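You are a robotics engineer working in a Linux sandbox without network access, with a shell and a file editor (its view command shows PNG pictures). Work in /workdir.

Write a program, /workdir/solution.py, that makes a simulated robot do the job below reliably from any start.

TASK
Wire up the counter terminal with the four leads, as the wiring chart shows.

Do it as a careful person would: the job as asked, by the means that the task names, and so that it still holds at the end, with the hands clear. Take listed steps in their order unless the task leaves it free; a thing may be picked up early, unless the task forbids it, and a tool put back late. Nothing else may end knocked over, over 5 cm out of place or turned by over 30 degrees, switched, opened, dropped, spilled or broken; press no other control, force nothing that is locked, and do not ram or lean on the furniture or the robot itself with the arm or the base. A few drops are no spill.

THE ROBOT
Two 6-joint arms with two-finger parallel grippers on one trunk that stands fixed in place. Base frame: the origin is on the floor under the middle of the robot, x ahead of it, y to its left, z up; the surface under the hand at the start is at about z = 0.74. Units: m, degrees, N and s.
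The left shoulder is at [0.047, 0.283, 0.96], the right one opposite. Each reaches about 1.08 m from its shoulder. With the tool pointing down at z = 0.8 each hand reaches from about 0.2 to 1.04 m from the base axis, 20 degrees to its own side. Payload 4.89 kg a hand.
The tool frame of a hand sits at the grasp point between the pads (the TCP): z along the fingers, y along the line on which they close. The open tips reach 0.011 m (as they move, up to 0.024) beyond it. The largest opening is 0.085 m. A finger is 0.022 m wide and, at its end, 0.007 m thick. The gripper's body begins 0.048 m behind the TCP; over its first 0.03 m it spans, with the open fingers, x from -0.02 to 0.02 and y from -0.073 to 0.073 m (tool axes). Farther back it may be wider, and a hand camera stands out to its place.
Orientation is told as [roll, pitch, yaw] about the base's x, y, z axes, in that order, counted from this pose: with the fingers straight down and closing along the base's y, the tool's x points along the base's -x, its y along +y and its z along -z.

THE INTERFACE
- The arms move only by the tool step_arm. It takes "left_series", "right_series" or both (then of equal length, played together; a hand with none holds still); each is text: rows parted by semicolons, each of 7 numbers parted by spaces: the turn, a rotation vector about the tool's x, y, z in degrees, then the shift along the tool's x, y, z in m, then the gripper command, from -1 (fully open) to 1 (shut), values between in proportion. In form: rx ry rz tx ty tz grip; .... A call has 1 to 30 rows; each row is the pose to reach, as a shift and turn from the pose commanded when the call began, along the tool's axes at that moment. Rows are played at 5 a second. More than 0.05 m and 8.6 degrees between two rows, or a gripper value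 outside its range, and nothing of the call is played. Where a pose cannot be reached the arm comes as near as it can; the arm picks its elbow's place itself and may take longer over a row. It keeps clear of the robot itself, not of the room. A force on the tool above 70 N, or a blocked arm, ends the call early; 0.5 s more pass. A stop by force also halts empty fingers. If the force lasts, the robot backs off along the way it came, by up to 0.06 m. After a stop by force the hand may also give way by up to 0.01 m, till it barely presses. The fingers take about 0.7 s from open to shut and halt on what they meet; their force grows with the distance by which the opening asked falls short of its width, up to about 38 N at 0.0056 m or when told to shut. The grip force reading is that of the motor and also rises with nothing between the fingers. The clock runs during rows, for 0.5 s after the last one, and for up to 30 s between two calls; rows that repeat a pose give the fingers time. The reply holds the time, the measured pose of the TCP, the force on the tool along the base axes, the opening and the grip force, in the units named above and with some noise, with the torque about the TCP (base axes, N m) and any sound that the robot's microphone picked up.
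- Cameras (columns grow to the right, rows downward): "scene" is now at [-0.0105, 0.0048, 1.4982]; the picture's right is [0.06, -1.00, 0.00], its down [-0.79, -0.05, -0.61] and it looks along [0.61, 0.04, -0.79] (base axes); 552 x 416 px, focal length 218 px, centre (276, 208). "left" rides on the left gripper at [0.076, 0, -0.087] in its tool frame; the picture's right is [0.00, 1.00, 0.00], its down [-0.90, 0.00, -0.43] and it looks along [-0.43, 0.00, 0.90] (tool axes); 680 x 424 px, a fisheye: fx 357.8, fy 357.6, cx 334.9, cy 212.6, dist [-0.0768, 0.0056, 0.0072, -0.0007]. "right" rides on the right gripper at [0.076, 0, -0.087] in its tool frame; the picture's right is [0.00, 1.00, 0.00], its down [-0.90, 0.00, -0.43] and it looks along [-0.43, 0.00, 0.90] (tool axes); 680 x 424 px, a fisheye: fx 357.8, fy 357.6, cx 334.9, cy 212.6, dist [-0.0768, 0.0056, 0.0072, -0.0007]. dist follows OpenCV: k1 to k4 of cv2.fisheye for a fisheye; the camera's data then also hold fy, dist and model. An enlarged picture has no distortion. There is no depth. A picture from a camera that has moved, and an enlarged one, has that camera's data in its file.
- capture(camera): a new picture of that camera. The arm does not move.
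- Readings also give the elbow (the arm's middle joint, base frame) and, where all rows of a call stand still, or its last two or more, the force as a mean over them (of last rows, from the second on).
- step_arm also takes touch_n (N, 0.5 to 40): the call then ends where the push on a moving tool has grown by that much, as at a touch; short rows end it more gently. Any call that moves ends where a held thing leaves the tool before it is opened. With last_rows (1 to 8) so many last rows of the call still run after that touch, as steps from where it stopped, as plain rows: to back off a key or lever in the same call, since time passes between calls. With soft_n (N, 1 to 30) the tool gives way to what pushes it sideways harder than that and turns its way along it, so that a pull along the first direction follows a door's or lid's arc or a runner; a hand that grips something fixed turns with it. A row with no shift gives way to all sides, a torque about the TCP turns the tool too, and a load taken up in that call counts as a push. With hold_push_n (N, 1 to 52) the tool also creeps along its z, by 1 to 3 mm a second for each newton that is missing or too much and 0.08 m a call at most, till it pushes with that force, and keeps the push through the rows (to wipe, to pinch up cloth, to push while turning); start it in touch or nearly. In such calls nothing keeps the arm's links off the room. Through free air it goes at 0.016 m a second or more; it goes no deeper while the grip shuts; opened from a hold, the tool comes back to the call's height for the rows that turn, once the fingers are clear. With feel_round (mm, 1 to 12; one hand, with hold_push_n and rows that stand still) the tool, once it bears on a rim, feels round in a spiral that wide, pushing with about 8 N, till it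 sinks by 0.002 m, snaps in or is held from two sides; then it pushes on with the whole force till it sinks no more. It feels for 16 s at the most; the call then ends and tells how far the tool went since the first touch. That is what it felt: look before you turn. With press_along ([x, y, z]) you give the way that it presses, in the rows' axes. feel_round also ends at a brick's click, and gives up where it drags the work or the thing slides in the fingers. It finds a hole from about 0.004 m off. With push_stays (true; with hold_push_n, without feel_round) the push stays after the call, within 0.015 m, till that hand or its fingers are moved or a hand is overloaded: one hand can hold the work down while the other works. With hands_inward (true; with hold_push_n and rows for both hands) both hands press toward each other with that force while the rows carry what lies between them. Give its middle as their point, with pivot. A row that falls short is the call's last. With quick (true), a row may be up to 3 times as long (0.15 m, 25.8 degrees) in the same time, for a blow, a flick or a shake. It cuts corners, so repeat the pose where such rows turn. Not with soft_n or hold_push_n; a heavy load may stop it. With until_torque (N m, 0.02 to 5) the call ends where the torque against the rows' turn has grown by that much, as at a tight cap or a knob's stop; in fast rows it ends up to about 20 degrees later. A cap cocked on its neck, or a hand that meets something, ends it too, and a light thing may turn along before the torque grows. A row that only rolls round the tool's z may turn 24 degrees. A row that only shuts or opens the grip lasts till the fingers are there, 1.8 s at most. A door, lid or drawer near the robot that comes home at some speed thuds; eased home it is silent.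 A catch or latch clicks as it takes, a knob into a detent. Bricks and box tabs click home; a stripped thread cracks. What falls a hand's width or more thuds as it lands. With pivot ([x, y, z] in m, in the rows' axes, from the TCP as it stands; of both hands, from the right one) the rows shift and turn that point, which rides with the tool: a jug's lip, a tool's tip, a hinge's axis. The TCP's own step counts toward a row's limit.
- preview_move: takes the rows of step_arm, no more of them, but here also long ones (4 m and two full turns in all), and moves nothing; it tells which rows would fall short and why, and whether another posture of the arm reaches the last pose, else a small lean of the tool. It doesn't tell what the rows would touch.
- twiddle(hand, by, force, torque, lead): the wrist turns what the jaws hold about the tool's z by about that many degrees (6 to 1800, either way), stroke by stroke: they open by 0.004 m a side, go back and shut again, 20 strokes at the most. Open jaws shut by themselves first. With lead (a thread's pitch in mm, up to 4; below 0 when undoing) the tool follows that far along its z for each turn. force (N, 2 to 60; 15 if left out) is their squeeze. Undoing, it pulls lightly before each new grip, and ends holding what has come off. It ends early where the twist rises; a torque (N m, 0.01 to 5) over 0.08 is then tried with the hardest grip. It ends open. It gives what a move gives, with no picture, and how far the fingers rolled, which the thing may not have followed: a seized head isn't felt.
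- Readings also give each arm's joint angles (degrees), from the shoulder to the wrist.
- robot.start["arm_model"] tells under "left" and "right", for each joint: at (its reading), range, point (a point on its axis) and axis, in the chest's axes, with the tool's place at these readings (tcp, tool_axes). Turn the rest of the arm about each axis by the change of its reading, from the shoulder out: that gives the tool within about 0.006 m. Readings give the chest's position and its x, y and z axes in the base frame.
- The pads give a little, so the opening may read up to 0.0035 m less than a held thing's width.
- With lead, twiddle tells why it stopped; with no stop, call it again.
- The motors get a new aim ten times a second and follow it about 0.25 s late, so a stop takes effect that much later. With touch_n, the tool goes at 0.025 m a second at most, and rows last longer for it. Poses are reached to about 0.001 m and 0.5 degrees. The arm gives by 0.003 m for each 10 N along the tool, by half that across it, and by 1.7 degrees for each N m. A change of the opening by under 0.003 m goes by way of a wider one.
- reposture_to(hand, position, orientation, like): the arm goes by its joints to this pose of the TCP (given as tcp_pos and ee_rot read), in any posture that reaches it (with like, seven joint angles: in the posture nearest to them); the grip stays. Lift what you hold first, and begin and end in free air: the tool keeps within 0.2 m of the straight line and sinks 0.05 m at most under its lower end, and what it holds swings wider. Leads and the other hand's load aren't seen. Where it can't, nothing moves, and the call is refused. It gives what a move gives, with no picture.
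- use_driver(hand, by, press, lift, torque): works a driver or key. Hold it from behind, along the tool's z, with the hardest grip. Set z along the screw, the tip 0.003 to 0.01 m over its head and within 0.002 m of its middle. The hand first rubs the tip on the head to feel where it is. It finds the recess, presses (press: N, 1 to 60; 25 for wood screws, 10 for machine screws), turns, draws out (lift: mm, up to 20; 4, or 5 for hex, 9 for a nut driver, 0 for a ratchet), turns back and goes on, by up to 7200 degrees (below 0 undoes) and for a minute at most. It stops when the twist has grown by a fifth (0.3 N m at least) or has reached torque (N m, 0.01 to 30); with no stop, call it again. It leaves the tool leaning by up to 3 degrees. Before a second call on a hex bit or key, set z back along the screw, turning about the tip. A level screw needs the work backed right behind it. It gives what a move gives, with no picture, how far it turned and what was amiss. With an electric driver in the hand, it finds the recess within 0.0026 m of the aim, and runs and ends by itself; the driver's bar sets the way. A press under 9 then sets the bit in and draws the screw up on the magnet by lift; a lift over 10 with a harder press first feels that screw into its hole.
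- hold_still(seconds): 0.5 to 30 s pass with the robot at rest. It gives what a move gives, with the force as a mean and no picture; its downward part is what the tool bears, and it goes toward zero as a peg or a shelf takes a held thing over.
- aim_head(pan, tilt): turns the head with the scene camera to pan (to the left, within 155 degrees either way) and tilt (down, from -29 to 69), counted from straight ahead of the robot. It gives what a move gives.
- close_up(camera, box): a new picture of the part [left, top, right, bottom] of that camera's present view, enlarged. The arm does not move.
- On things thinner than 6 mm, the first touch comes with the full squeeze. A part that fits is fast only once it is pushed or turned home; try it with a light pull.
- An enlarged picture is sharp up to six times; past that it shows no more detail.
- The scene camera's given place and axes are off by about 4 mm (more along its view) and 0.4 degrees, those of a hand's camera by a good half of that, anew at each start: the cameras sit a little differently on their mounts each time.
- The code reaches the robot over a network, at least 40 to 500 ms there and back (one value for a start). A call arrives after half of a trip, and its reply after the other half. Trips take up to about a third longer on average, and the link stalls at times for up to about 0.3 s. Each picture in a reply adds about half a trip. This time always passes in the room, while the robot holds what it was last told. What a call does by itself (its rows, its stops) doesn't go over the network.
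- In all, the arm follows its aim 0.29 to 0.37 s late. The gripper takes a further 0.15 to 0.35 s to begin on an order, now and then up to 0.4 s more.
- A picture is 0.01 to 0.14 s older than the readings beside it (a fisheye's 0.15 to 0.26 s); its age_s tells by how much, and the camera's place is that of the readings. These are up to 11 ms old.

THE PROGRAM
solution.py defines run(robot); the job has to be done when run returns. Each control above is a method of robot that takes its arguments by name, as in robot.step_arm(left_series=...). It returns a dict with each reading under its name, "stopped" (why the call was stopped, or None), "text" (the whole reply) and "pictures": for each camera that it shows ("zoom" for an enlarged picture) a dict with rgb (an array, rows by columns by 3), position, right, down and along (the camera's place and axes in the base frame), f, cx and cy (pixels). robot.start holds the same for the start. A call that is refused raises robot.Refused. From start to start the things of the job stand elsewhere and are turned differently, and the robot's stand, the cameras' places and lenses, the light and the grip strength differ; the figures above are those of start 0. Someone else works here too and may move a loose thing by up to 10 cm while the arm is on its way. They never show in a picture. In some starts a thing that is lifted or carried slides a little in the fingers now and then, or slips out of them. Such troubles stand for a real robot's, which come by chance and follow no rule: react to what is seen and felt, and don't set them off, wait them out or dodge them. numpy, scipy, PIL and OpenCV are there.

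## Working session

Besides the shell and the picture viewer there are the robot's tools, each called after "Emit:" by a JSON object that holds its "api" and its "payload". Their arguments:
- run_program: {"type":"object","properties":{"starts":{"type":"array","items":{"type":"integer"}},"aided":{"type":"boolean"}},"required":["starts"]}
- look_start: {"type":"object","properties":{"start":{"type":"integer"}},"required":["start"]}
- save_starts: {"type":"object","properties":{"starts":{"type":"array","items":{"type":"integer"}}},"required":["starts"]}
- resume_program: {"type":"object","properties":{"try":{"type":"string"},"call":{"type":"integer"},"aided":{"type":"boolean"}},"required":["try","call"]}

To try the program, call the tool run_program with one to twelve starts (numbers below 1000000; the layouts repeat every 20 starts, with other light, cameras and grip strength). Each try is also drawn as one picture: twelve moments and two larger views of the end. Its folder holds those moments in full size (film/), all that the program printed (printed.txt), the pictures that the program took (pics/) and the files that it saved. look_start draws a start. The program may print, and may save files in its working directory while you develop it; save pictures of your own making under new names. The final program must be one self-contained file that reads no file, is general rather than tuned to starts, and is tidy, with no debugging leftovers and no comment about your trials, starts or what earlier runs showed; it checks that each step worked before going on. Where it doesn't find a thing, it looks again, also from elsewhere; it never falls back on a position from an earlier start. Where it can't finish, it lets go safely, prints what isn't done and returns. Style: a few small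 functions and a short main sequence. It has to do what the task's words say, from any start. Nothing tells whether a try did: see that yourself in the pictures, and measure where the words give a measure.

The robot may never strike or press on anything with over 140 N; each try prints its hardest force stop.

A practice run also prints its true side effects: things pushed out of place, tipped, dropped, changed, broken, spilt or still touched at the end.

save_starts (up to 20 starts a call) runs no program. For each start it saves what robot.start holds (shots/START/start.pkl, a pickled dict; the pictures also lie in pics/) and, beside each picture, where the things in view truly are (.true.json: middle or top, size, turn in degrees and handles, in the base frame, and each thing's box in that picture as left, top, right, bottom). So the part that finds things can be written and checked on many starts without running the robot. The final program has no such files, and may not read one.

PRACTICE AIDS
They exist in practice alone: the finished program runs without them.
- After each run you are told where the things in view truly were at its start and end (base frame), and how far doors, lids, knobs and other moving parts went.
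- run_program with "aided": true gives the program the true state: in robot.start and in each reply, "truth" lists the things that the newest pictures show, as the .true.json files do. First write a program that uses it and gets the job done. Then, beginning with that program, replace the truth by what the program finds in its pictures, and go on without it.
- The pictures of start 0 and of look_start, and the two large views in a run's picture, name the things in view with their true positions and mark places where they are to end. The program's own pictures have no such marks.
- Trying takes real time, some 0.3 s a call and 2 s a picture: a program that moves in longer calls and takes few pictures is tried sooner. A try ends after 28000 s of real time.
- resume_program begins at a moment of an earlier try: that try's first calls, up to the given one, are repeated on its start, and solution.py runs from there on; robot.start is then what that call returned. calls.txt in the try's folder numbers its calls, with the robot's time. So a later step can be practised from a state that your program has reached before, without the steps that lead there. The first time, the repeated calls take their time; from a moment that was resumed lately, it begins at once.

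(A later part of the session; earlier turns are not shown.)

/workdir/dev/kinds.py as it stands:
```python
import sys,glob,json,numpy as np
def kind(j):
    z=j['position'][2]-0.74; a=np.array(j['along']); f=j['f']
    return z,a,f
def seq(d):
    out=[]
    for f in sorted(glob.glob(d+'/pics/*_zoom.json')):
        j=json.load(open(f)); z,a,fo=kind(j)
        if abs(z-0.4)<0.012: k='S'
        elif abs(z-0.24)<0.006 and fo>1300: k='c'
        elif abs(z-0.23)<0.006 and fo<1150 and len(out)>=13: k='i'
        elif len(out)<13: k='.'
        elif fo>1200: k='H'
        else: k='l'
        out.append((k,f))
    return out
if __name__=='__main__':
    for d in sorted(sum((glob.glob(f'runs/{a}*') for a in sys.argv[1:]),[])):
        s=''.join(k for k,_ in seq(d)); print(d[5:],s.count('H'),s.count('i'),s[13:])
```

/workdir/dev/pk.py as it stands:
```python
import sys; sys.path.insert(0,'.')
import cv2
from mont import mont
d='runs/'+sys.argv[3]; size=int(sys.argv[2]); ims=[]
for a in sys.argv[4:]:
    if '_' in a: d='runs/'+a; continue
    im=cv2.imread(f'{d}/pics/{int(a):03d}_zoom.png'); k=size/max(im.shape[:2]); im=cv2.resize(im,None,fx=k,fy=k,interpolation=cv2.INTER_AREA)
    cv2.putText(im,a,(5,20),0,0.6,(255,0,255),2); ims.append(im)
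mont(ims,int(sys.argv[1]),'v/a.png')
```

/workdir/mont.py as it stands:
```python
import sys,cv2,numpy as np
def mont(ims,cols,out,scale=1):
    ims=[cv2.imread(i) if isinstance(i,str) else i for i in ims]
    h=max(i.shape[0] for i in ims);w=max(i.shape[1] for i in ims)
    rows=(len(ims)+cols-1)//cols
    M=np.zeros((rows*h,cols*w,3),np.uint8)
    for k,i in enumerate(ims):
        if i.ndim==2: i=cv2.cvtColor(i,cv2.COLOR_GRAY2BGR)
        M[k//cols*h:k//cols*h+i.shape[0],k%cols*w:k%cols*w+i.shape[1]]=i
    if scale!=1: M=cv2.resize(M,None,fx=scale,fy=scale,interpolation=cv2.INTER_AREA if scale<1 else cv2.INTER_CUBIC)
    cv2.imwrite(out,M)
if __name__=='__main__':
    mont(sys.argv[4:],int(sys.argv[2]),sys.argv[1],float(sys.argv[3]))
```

View /workdir/v/a.png

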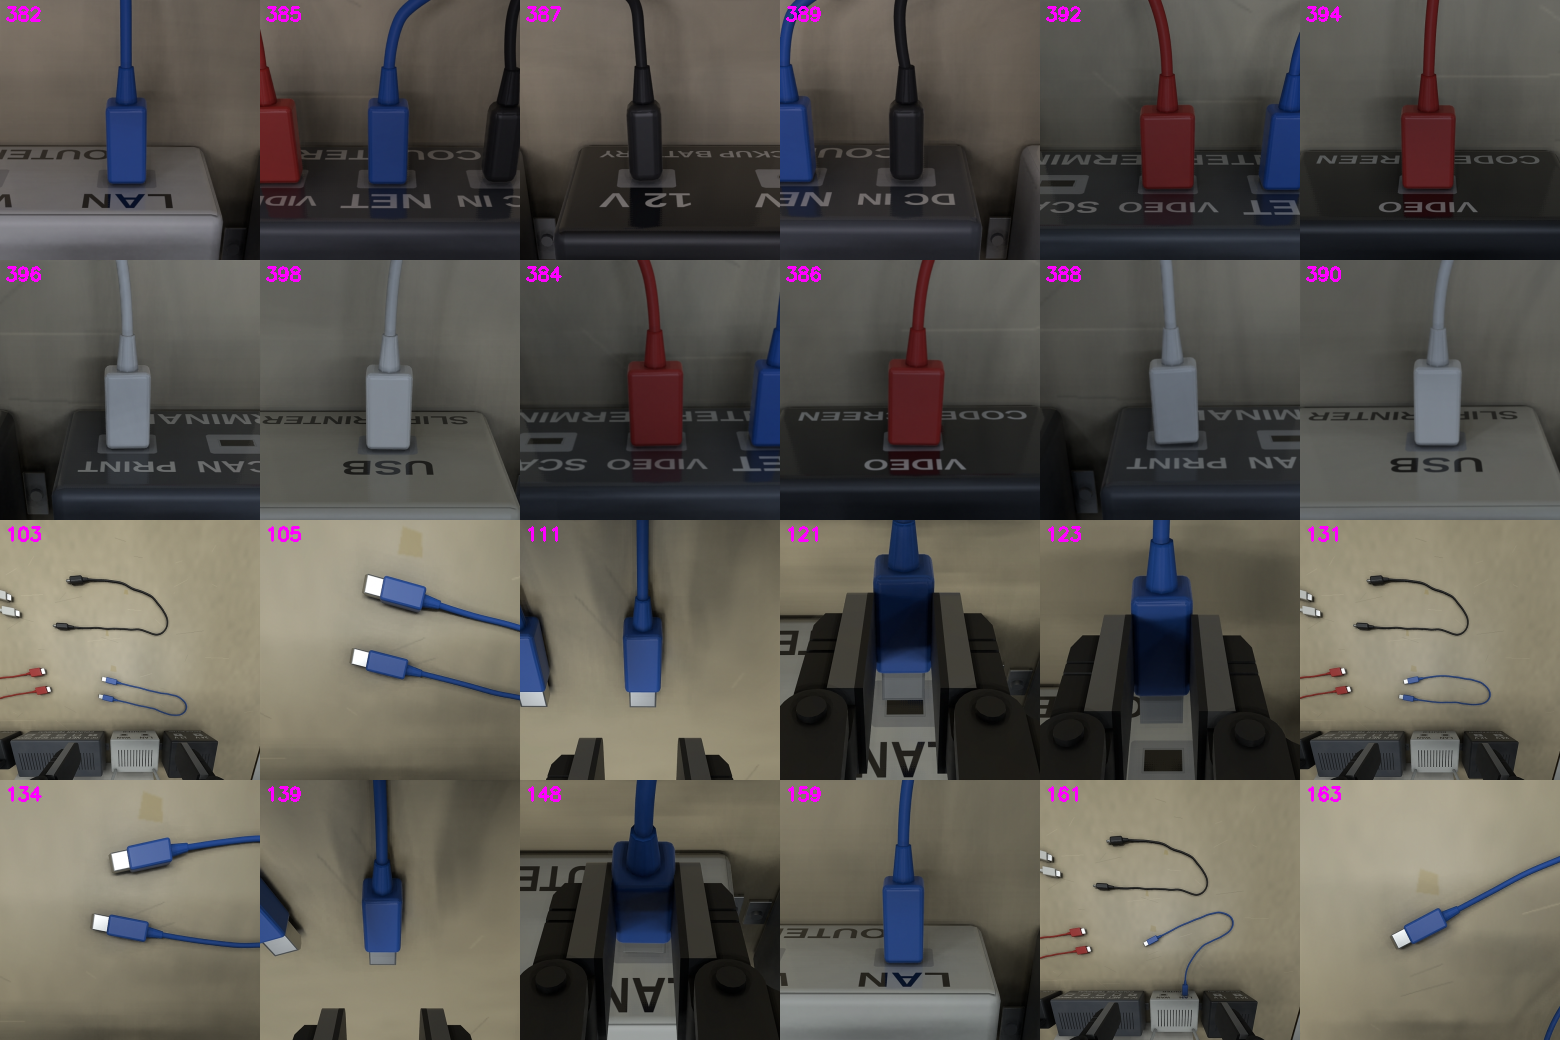

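Emit:
{"api": "run_program", "payload": {"starts": [483914,27354,760174,912034,345675,88215,671495,154337,529857,803117,261942,997402]}}

```text
start 483914: the program ran to its end; ended at 770 s after 375 calls; force stops 0; side effects: none; picture: runs/028_start483914/film.png
truly, at the start (base frame, m): black power lead middle [0.425, 0.225, 0.742]; black power plug middle [0.475, 0.091, 0.746], turned -150.0 degrees; black power plug middle [0.516, 0.115, 0.746], turned -150.0 degrees; blue network lead middle [0.688, 0.215, 0.742]; blue network plug middle [0.622, 0.107, 0.747], turned 146.0 degrees; blue network plug middle [0.662, 0.08, 0.747], turned 146.0 degrees; red video lead middle [0.603, -0.143, 0.743]; red video plug middle [0.651, -0.019, 0.746], turned -31.0 degrees; red video plug middle [0.692, -0.044, 0.746], turned -31.0 degrees; white printer lead middle [0.534, -0.204, 0.743]; white printer plug middle [0.443, -0.087, 0.746], turned 28.0 degrees; white printer plug middle [0.486, -0.064, 0.746], turned 28.0 degrees; wiring chart middle [0.942, 0.088, 0.873], turned -89.0 degrees
truly, at the end (base frame, m): black power lead middle [0.586, 0.207, 0.761]; black power plug middle [0.713, 0.088, 0.781], turned -89.0 degrees; black power plug middle [0.713, 0.327, 0.781], turned -91.0 degrees; blue network lead middle [0.593, 0.13, 0.76]; blue network plug middle [0.715, 0.044, 0.781], turned -91.0 degrees; blue network plug middle [0.715, 0.235, 0.78], turned -90.0 degrees; red video lead middle [0.593, -0.106, 0.76]; red video plug middle [0.713, -0.001, 0.781], turned -88.0 degrees; red video plug middle [0.713, -0.2, 0.781], turned -90.0 degrees; white printer lead middle [0.629, -0.213, 0.765]; white printer plug middle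 [0.713, -0.088, 0.781], turned -90.0 degrees; white printer plug middle [0.713, -0.335, 0.781], turned -91.0 degrees

start 27354: the program ran to its end; ended at 894 s after 386 calls; force stops 0; side effects: none; picture: runs/028_start27354/film.png
truly, at the start (base frame, m): black power lead middle [0.424, 0.225, 0.742]; black power plug middle [0.475, 0.091, 0.746], turned -150.0 degrees; black power plug middle [0.516, 0.115, 0.746], turned -150.0 degrees; blue network lead middle [0.688, 0.215, 0.742]; blue network plug middle [0.622, 0.107, 0.747], turned 146.0 degrees; blue network plug middle [0.662, 0.08, 0.747], turned 146.0 degrees; red video lead middle [0.604, -0.143, 0.743]; red video plug middle [0.651, -0.019, 0.746], turned -31.0 degrees; red video plug middle [0.692, -0.044, 0.746], turned -31.0 degrees; white printer lead middle [0.534, -0.203, 0.743]; white printer plug middle [0.443, -0.087, 0.746], turned 28.0 degrees; white printer plug middle [0.486, -0.064, 0.746], turned 28.0 degrees; wiring chart middle [0.942, 0.089, 0.873], turned -89.0 degrees
truly, at the end (base frame, m): black power lead middle [0.586, 0.208, 0.761]; black power plug middle [0.713, 0.088, 0.781], turned -90.0 degrees; black power plug middle [0.713, 0.327, 0.781], turned -90.0 degrees; blue network lead middle [0.593, 0.13, 0.76]; blue network plug middle [0.715, 0.044, 0.781], turned -90.0 degrees; blue network plug middle [0.715, 0.235, 0.781], turned -90.0 degrees; red video lead middle [0.659, -0.164, 0.775]; red video plug middle [0.713, -0.001, 0.78], turned -87.0 degrees; red video plug middle [0.713, -0.2, 0.78], turned -89.0 degrees; white printer lead middle [0.603, -0.218, 0.759]; white printer plug middle [0.713, -0.088, 0.781], turned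 -90.0 degrees; white printer plug middle [0.713, -0.333, 0.781], turned -94.0 degrees

start 760174: the program ran to its end; ended at 749 s after 384 calls; force stops 0; side effects: none; picture: runs/028_start760174/film.png
truly, at the start (base frame, m): black power lead middle [0.424, 0.225, 0.742]; black power plug middle [0.475, 0.091, 0.746], turned -150.0 degrees; black power plug middle [0.516, 0.115, 0.746], turned -150.0 degrees; blue network lead middle [0.688, 0.215, 0.742]; blue network plug middle [0.622, 0.107, 0.747], turned 146.0 degrees; blue network plug middle [0.662, 0.08, 0.747], turned 146.0 degrees; red video lead middle [0.604, -0.143, 0.743]; red video plug middle [0.651, -0.019, 0.746], turned -31.0 degrees; red video plug middle [0.692, -0.044, 0.746], turned -31.0 degrees; white printer lead middle [0.534, -0.203, 0.743]; white printer plug middle [0.443, -0.087, 0.746], turned 28.0 degrees; white printer plug middle [0.486, -0.064, 0.746], turned 28.0 degrees
truly, at the end (base frame, m): black power lead middle [0.586, 0.208, 0.761]; black power plug middle [0.713, 0.088, 0.781], turned -90.0 degrees; black power plug middle [0.713, 0.327, 0.781], turned -90.0 degrees; blue network lead middle [0.593, 0.13, 0.759]; blue network plug middle [0.715, 0.044, 0.78], turned -91.0 degrees; blue network plug middle [0.715, 0.235, 0.78], turned -90.0 degrees; red video lead middle [0.594, -0.103, 0.76]; red video plug middle [0.713, 0.0, 0.781], turned -89.0 degrees; red video plug middle [0.713, -0.2, 0.78], turned -90.0 degrees; white printer lead middle [0.636, -0.215, 0.765]; white printer plug middle [0.713, -0.088, 0.781], turned -90.0 degrees; white printer plug middle [0.714, -0.335, 0.78], turned -90.0 degrees

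start 912034: the program ran to its end; ended at 866 s after 386 calls; force stops 0; side effects: none; picture: runs/028_start912034/film.png
truly, at the start (base frame, m): black power lead middle [0.425, 0.225, 0.742]; black power plug middle [0.475, 0.091, 0.746], turned -150.0 degrees; black power plug middle [0.516, 0.115, 0.746], turned -150.0 degrees; blue network lead middle [0.688, 0.215, 0.742]; blue network plug middle [0.622, 0.107, 0.747], turned 146.0 degrees; blue network plug middle [0.662, 0.08, 0.747], turned 146.0 degrees; red video lead middle [0.603, -0.143, 0.743]; red video plug middle [0.651, -0.019, 0.746], turned -31.0 degrees; red video plug middle [0.692, -0.044, 0.746], turned -31.0 degrees; white printer lead middle [0.534, -0.204, 0.743]; white printer plug middle [0.443, -0.087, 0.746], turned 28.0 degrees; white printer plug middle [0.486, -0.064, 0.746], turned 28.0 degrees
truly, at the end (base frame, m): black power lead middle [0.586, 0.209, 0.76]; black power plug middle [0.713, 0.088, 0.781], turned -91.0 degrees; black power plug middle [0.713, 0.327, 0.781], turned -90.0 degrees; blue network lead middle [0.593, 0.13, 0.76]; blue network plug middle [0.715, 0.044, 0.781], turned -90.0 degrees; blue network plug middle [0.715, 0.235, 0.781], turned -90.0 degrees; red video lead middle [0.593, -0.105, 0.761]; red video plug middle [0.712, -0.001, 0.781], turned -89.0 degrees; red video plug middle [0.713, -0.2, 0.78], turned -90.0 degrees; white printer lead middle [0.631, -0.213, 0.766]; white printer plug middle [0.713, -0.088, 0.782], turned -89.0 degrees; white printer plug middle [0.713, -0.335, 0.781], turned -91.0 degrees

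start 345675: the program ran to its end; ended at 840 s after 358 calls; force stops 0; side effects: none; picture: runs/028_start345675/film.png
truly, at the start (base frame, m): black power lead middle [0.587, 0.261, 0.742]; black power plug middle [0.601, 0.119, 0.746], turned -165.0 degrees; black power plug middle [0.648, 0.132, 0.746], turned -165.0 degrees; blue network lead middle [0.741, 0.391, 0.742]; blue network plug middle [0.676, 0.274, 0.747], turned 162.0 degrees; blue network plug middle [0.722, 0.258, 0.747], turned 162.0 degrees; red video lead middle [0.722, -0.19, 0.742]; red video plug middle [0.761, -0.064, 0.746], turned -28.0 degrees; red video plug middle [0.803, -0.086, 0.746], turned -28.0 degrees; white printer lead middle [0.729, -0.054, 0.743]; white printer plug middle [0.711, 0.078, 0.746], turned 21.0 degrees; white printer plug middle [0.756, 0.095, 0.746], turned 21.0 degrees
truly, at the end (base frame, m): black power lead middle [0.686, 0.308, 0.761]; black power plug middle [0.813, 0.188, 0.781], turned -90.0 degrees; black power plug middle [0.813, 0.427, 0.781], turned -90.0 degrees; blue network lead middle [0.692, 0.24, 0.759]; blue network plug middle [0.815, 0.144, 0.78], turned -90.0 degrees; blue network plug middle [0.815, 0.335, 0.78], turned -90.0 degrees; red video lead middle [0.693, 0.0, 0.763]; red video plug middle [0.813, 0.1, 0.782], turned -90.0 degrees; red video plug middle [0.813, -0.099, 0.781], turned -90.0 degrees; white printer lead middle [0.685, -0.096, 0.759]; white printer plug middle [0.813, 0.012, 0.781], turned -88.0 degrees; white printer plug middle [0.813, -0.234, 0.781], turned -91.0 degrees; camera head middle [0.545, -0.735, 0.764], turned -90.0 degrees

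start 88215: the program ran to its end; ended at 730 s after 329 calls; force stops 0; side effects: none; picture: runs/028_start88215/film.png
truly, at the start (base frame, m): black power lead middle [0.587, 0.261, 0.742]; black power plug middle [0.601, 0.119, 0.746], turned -165.0 degrees; black power plug middle [0.648, 0.132, 0.746], turned -165.0 degrees; blue network lead middle [0.741, 0.391, 0.742]; blue network plug middle [0.676, 0.273, 0.747], turned 162.0 degrees; blue network plug middle [0.722, 0.258, 0.747], turned 162.0 degrees; red video lead middle [0.722, -0.191, 0.742]; red video plug middle [0.761, -0.064, 0.746], turned -28.0 degrees; red video plug middle [0.803, -0.086, 0.746], turned -28.0 degrees; white printer lead middle [0.729, -0.054, 0.743]; white printer plug middle [0.711, 0.077, 0.746], turned 21.0 degrees; white printer plug middle [0.756, 0.095, 0.746], turned 21.0 degrees
truly, at the end (base frame, m): black power lead middle [0.686, 0.308, 0.761]; black power plug middle [0.813, 0.188, 0.781], turned -90.0 degrees; black power plug middle [0.813, 0.427, 0.781], turned -90.0 degrees; blue network lead middle [0.692, 0.239, 0.76]; blue network plug middle [0.815, 0.144, 0.781], turned -90.0 degrees; blue network plug middle [0.815, 0.335, 0.78], turned -90.0 degrees; red video lead middle [0.708, 0.001, 0.765]; red video plug middle [0.813, -0.099, 0.781], turned -92.0 degrees; red video plug middle [0.813, 0.1, 0.781], turned -89.0 degrees; white printer lead middle [0.686, -0.093, 0.758]; white printer plug middle [0.813, 0.012, 0.781], turned -89.0 degrees; white printer plug middle [0.813, -0.235, 0.78], turned -91.0 degrees; camera head middle [0.545, -0.735, 0.764], turned -90.0 degrees

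start 671495: the program ran to its end; ended at 799 s after 360 calls; force stops 0; side effects: none; picture: runs/028_start671495/film.png
truly, at the start (base frame, m): black power lead middle [0.587, 0.261, 0.742]; black power plug middle [0.601, 0.119, 0.746], turned -165.0 degrees; black power plug middle [0.648, 0.132, 0.746], turned -165.0 degrees; blue network lead middle [0.741, 0.391, 0.742]; blue network plug middle [0.676, 0.273, 0.747], turned 162.0 degrees; blue network plug middle [0.722, 0.258, 0.747], turned 162.0 degrees; red video lead middle [0.722, -0.191, 0.742]; red video plug middle [0.761, -0.064, 0.746], turned -28.0 degrees; red video plug middle [0.803, -0.086, 0.746], turned -28.0 degrees; white printer lead middle [0.729, -0.054, 0.743]; white printer plug middle [0.711, 0.077, 0.746], turned 21.0 degrees; white printer plug middle [0.756, 0.095, 0.746], turned 21.0 degrees
truly, at the end (base frame, m): black power lead middle [0.686, 0.308, 0.761]; black power plug middle [0.813, 0.188, 0.781], turned -90.0 degrees; black power plug middle [0.813, 0.427, 0.781], turned -90.0 degrees; blue network lead middle [0.692, 0.24, 0.76]; blue network plug middle [0.815, 0.144, 0.781], turned -90.0 degrees; blue network plug middle [0.815, 0.335, 0.78], turned -90.0 degrees; red video lead middle [0.709, 0.002, 0.764]; red video plug middle [0.813, -0.099, 0.781], turned -93.0 degrees; red video plug middle [0.813, 0.1, 0.781], turned -89.0 degrees; white printer lead middle [0.686, -0.095, 0.758]; white printer plug middle [0.813, 0.012, 0.78], turned -90.0 degrees; white printer plug middle [0.813, -0.235, 0.781], turned -91.0 degrees; camera head middle [0.545, -0.735, 0.764], turned -90.0 degrees

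start 154337: the program ran to its end; ended at 721 s after 371 calls; force stops 0; side effects: none; picture: runs/028_start154337/film.png
truly, at the start (base frame, m): black power lead middle [0.533, 0.236, 0.744]; black power plug middle [0.43, 0.134, 0.746], turned 144.0 degrees; black power plug middle [0.471, 0.111, 0.746], turned 142.0 degrees; blue network lead middle [0.593, 0.275, 0.745]; blue network plug middle [0.641, 0.151, 0.747], turned -146.0 degrees; blue network plug middle [0.683, 0.173, 0.747], turned -149.0 degrees; red video lead middle [0.624, -0.134, 0.744]; red video plug middle [0.619, 0.002, 0.746], turned -17.0 degrees; red video plug middle [0.665, -0.012, 0.746], turned -17.0 degrees; white printer lead middle [0.589, -0.228, 0.742]; white printer plug middle [0.55, -0.086, 0.746], turned 6.0 degrees; white printer plug middle [0.597, -0.081, 0.746], turned 6.0 degrees
truly, at the end (base frame, m): black power lead middle [0.637, 0.212, 0.777]; black power plug middle [0.713, 0.088, 0.781], turned 90.0 degrees; black power plug middle [0.713, 0.326, 0.781], turned -88.0 degrees; blue network lead middle [0.631, 0.179, 0.769]; blue network plug middle [0.715, 0.044, 0.78], turned -91.0 degrees; blue network plug middle [0.715, 0.235, 0.78], turned -89.0 degrees; red video lead middle [0.594, -0.108, 0.763]; red video plug middle [0.713, 0.0, 0.781], turned -90.0 degrees; red video plug middle [0.713, -0.2, 0.781], turned -91.0 degrees; white printer lead middle [0.582, -0.211, 0.761]; white printer plug middle [0.713, -0.088, 0.781], turned -90.0 degrees; white printer plug middle [0.713, -0.335, 0.781], turned -91.0 degrees

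start 529857: the program ran to its end; ended at 735 s after 352 calls; force stops 0; side effects: none; picture: runs/028_start529857/film.png
truly, at the start (base frame, m): black power lead middle [0.533, 0.236, 0.744]; black power plug middle [0.43, 0.134, 0.746], turned 144.0 degrees; black power plug middle [0.471, 0.111, 0.746], turned 142.0 degrees; blue network lead middle [0.593, 0.275, 0.745]; blue network plug middle [0.641, 0.151, 0.747], turned -146.0 degrees; blue network plug middle [0.683, 0.174, 0.747], turned -149.0 degrees; red video lead middle [0.624, -0.133, 0.744]; red video plug middle [0.619, 0.002, 0.746], turned -17.0 degrees; red video plug middle [0.665, -0.012, 0.746], turned -17.0 degrees; white printer lead middle [0.589, -0.228, 0.742]; white printer plug middle [0.55, -0.086, 0.746], turned 6.0 degrees; white printer plug middle [0.597, -0.081, 0.746], turned 6.0 degrees; wiring chart middle [0.937, 0.044, 0.873], turned -86.0 degrees
truly, at the end (base frame, m): black power lead middle [0.632, 0.208, 0.784]; black power plug middle [0.713, 0.088, 0.781], turned -3.0 degrees; black power plug middle [0.713, 0.326, 0.781], turned -88.0 degrees; blue network lead middle [0.629, 0.184, 0.773]; blue network plug middle [0.715, 0.046, 0.78], turned -94.0 degrees; blue network plug middle [0.715, 0.235, 0.78], turned -90.0 degrees; red video lead middle [0.594, -0.108, 0.762]; red video plug middle [0.713, 0.0, 0.781], turned -89.0 degrees; red video plug middle [0.713, -0.199, 0.781], turned -91.0 degrees; white printer lead middle [0.582, -0.211, 0.76]; white printer plug middle [0.713, -0.088, 0.781], turned -90.0 degrees; white printer plug middle [0.713, -0.334, 0.781], turned -91.0 degrees

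start 803117: the program ran to its end; ended at 692 s after 365 calls; force stops 0; side effects: none; picture: runs/028_start803117/film.png
truly, at the start (base frame, m): black power lead middle [0.533, 0.236, 0.744]; black power plug middle [0.43, 0.134, 0.746], turned 144.0 degrees; black power plug middle [0.471, 0.111, 0.746], turned 142.0 degrees; blue network lead middle [0.593, 0.275, 0.745]; blue network plug middle [0.641, 0.151, 0.747], turned -146.0 degrees; blue network plug middle [0.683, 0.173, 0.747], turned -149.0 degrees; red video lead middle [0.624, -0.134, 0.744]; red video plug middle [0.619, 0.002, 0.746], turned -17.0 degrees; red video plug middle [0.665, -0.012, 0.746], turned -17.0 degrees; white printer lead middle [0.589, -0.228, 0.742]; white printer plug middle [0.55, -0.086, 0.746], turned 6.0 degrees; white printer plug middle [0.597, -0.081, 0.746], turned 6.0 degrees
truly, at the end (base frame, m): black power lead middle [0.63, 0.206, 0.783]; black power plug middle [0.714, 0.088, 0.781], turned 12.0 degrees; black power plug middle [0.713, 0.326, 0.781], turned -88.0 degrees; blue network lead middle [0.627, 0.18, 0.771]; blue network plug middle [0.715, 0.045, 0.78], turned -93.0 degrees; blue network plug middle [0.715, 0.235, 0.78], turned -90.0 degrees; red video lead middle [0.594, -0.108, 0.761]; red video plug middle [0.713, 0.0, 0.781], turned -90.0 degrees; red video plug middle [0.713, -0.2, 0.78], turned -90.0 degrees; white printer lead middle [0.582, -0.212, 0.759]; white printer plug middle [0.713, -0.088, 0.781], turned -90.0 degrees; white printer plug middle [0.713, -0.335, 0.78], turned -90.0 degrees

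start 261942: the program ran to its end; ended at 797 s after 361 calls; force stops 0; side effects: none; picture: runs/028_start261942/film.png
truly, at the start (base frame, m): black power lead middle [0.572, 0.185, 0.743]; black power plug middle [0.523, 0.051, 0.746], turned 170.0 degrees; black power plug middle [0.57, 0.042, 0.746], turned 175.0 degrees; blue network lead middle [0.598, 0.276, 0.743]; blue network plug middle [0.66, 0.156, 0.747], turned -143.0 degrees; blue network plug middle [0.697, 0.186, 0.747], turned -143.0 degrees; red video lead middle [0.544, -0.183, 0.742]; red video plug middle [0.558, -0.051, 0.746], turned -17.0 degrees; red video plug middle [0.604, -0.065, 0.746], turned -17.0 degrees; white printer lead middle [0.462, -0.177, 0.742]; white printer plug middle [0.424, -0.034, 0.746], turned 6.0 degrees; white printer plug middle [0.472, -0.03, 0.746], turned 6.0 degrees
truly, at the end (base frame, m): black power lead middle [0.598, 0.204, 0.775]; black power plug middle [0.713, 0.088, 0.781], turned -90.0 degrees; black power plug middle [0.713, 0.327, 0.781], turned -89.0 degrees; blue network lead middle [0.605, 0.157, 0.776]; blue network plug middle [0.715, 0.044, 0.78], turned -90.0 degrees; blue network plug middle [0.715, 0.235, 0.78], turned -90.0 degrees; red video lead middle [0.593, -0.1, 0.761]; red video plug middle [0.713, 0.0, 0.781], turned -90.0 degrees; red video plug middle [0.713, -0.2, 0.78], turned -91.0 degrees; white printer lead middle [0.582, -0.212, 0.76]; white printer plug middle [0.713, -0.088, 0.781], turned -90.0 degrees; white printer plug middle [0.713, -0.335, 0.781], turned -90.0 degrees

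start 997402: the program ran to its end; ended at 808 s after 359 calls; force stops 0; side effects: none; picture: runs/028_start997402/film.png
truly, at the start (base frame, m): black power lead middle [0.572, 0.185, 0.743]; black power plug middle [0.523, 0.051, 0.746], turned 170.0 degrees; black power plug middle [0.57, 0.042, 0.746], turned 175.0 degrees; blue network lead middle [0.598, 0.276, 0.743]; blue network plug middle [0.66, 0.156, 0.747], turned -143.0 degrees; blue network plug middle [0.697, 0.186, 0.747], turned -143.0 degrees; red video lead middle [0.544, -0.183, 0.742]; red video plug middle [0.558, -0.051, 0.746], turned -17.0 degrees; red video plug middle [0.604, -0.065, 0.746], turned -17.0 degrees; white printer lead middle [0.462, -0.177, 0.742]; white printer plug middle [0.424, -0.034, 0.746], turned 6.0 degrees; white printer plug middle [0.472, -0.03, 0.746], turned 6.0 degrees
truly, at the end (base frame, m): black power lead middle [0.599, 0.202, 0.773]; black power plug middle [0.714, 0.088, 0.781], turned -90.0 degrees; black power plug middle [0.713, 0.327, 0.781], turned -89.0 degrees; blue network lead middle [0.604, 0.156, 0.774]; blue network plug middle [0.715, 0.044, 0.78], turned -90.0 degrees; blue network plug middle [0.715, 0.235, 0.78], turned -90.0 degrees; red video lead middle [0.593, -0.1, 0.761]; red video plug middle [0.713, 0.0, 0.781], turned -90.0 degrees; red video plug middle [0.713, -0.2, 0.781], turned -90.0 degrees; white printer lead middle [0.582, -0.212, 0.761]; white printer plug middle [0.713, -0.088, 0.781], turned -90.0 degrees; white printer plug middle [0.713, -0.335, 0.781], turned -91.0 degrees
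```

```bash
cd /workdir && python3 dev/kinds.py 028; cat runs/028_*/printed.txt | head -30; cmp core.py solution.py && echo same
```

```text
028_start154337 8 8 SSSSSSSSSSilHcSilHcSilHcSilHcSilHcSilHcSilHcSilHccccccccc
028_start261942 8 8 SSSSSSSSSilHcSilHcSilHcSilHcSilHccSilHcSilHcSilHccccccccc
028_start27354 8 8 SSSSSSSSSSSilHcSilHcSilHcSilHcSilHcSilHcSilHcSilHccccccccc
028_start345675 8 10 SSSSSSSilHcSilHcSilHcSilHcSilHcSilHcSiSiSilHcSilHccccccccc
028_start483914 8 8 SSSSSSSSSSSilHcSilHcSilHcSilHcSilHcSilHcSilHcSilHccccccccc
028_start529857 8 8 SSSSSSSSSilHcSilHcSilHcSilHcSilHcSilHcSilHcSilHccccccccc
028_start671495 8 10 SSSSSSSilHcSilHcSilHcSilHcSilHcSilHcSiSiSilHcSilHccccccccc
028_start760174 8 8 SSSSSSSSSSSilHcSilHcSilHcSilHcSilHcSilHcSilHcSilHccccccccc
028_start803117 8 8 SSSSSSSSSilHcSilHcSilHcSilHcSilHcSilHcSilHcSilHccccccccc
028_start88215 8 8 SSSSSSSilHcSilHcSilHcSilHcSilHcSilHcSilHcSilHccccccccc
028_start912034 8 8 SSSSSSSSSSSilHcSilHcSilHcSilHcSilHcSilHcSilHcSilHccccccccc
028_start997402 8 8 SSSSSSSSSilHcSilHcSilHcSilHcSilHcSilHcSilHcSilHccccccccc
same
```

```bash
cd /workdir && args=""; for s in 27354 912034 529857 154337 803117 671495; do d=028_start$s; args="$args $d $(ls runs/$d/pics | grep zoom.png | tail -8 | cut -c1-3 | tr '\n' ' ')"; done; python3 dev/pk.py 8 210 $args
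```

```text
(no output)
```

View /workdir/v/a.png

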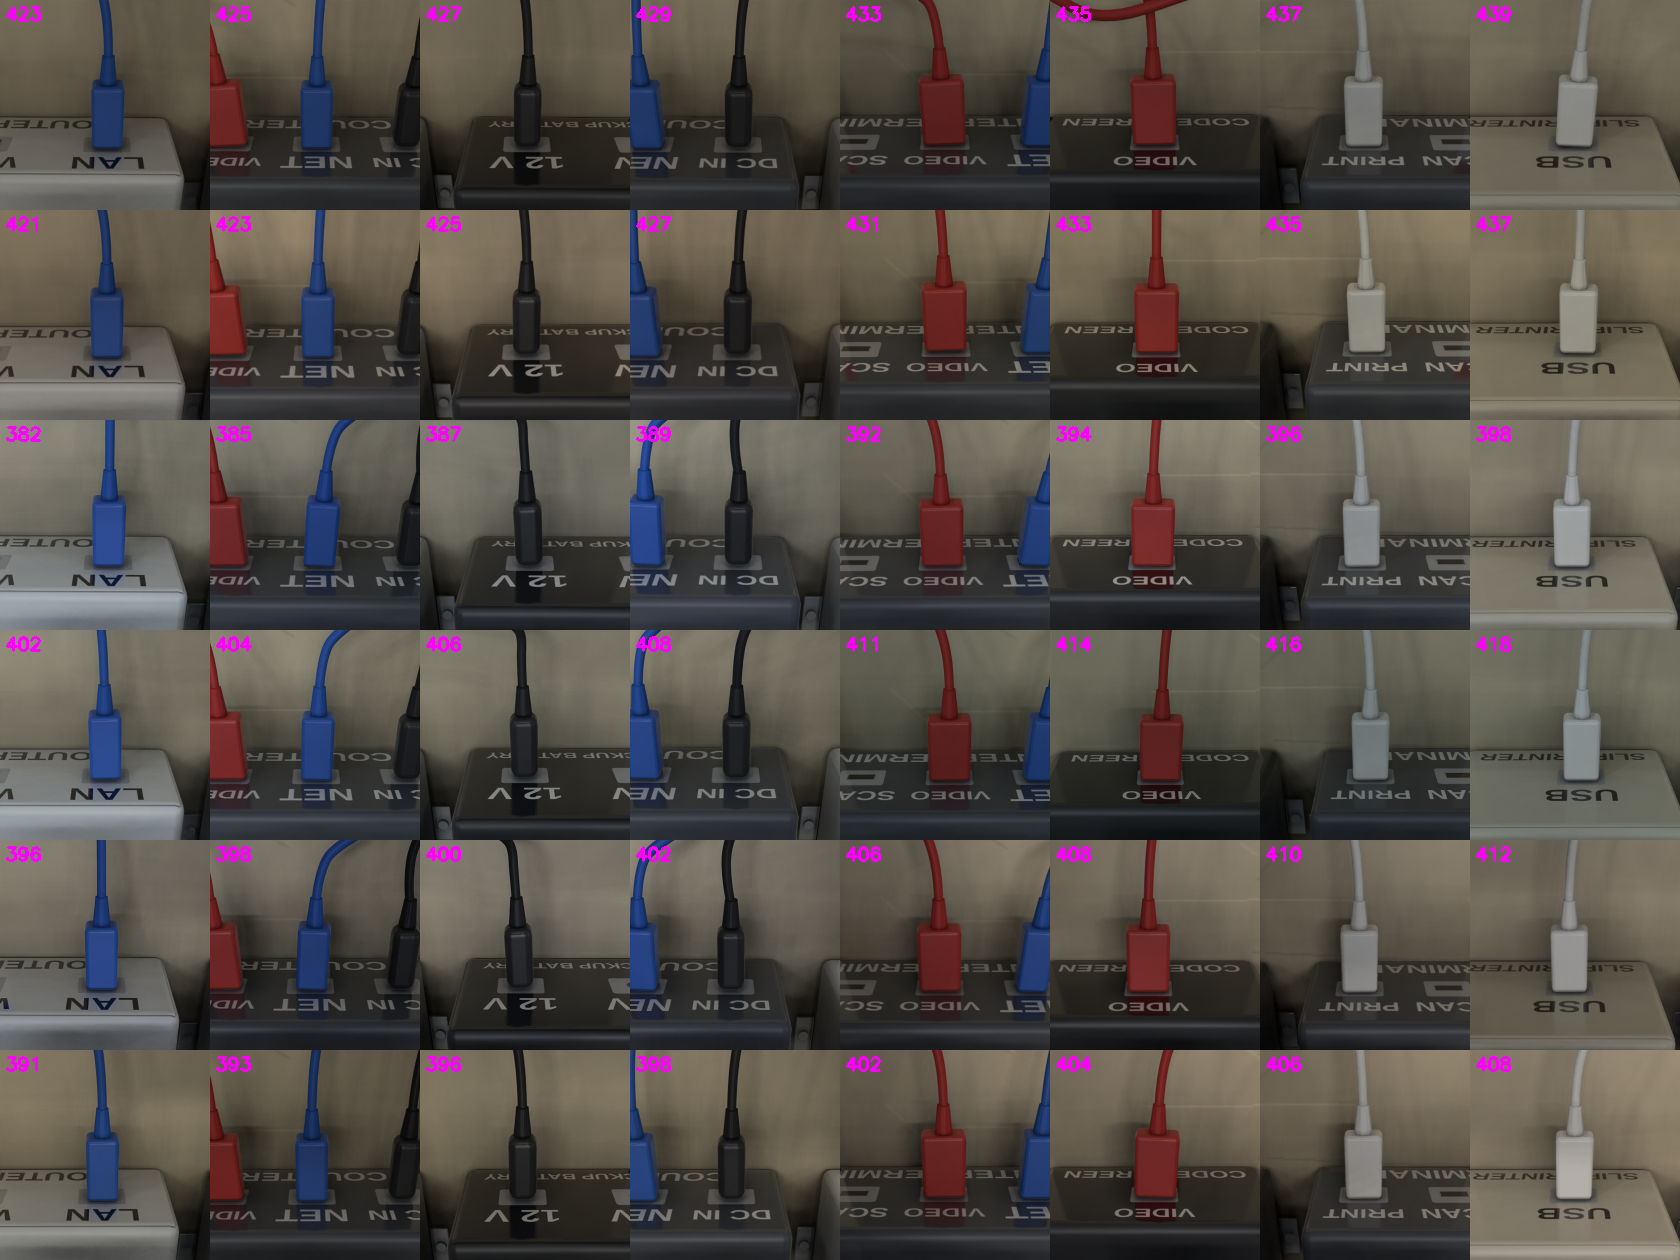

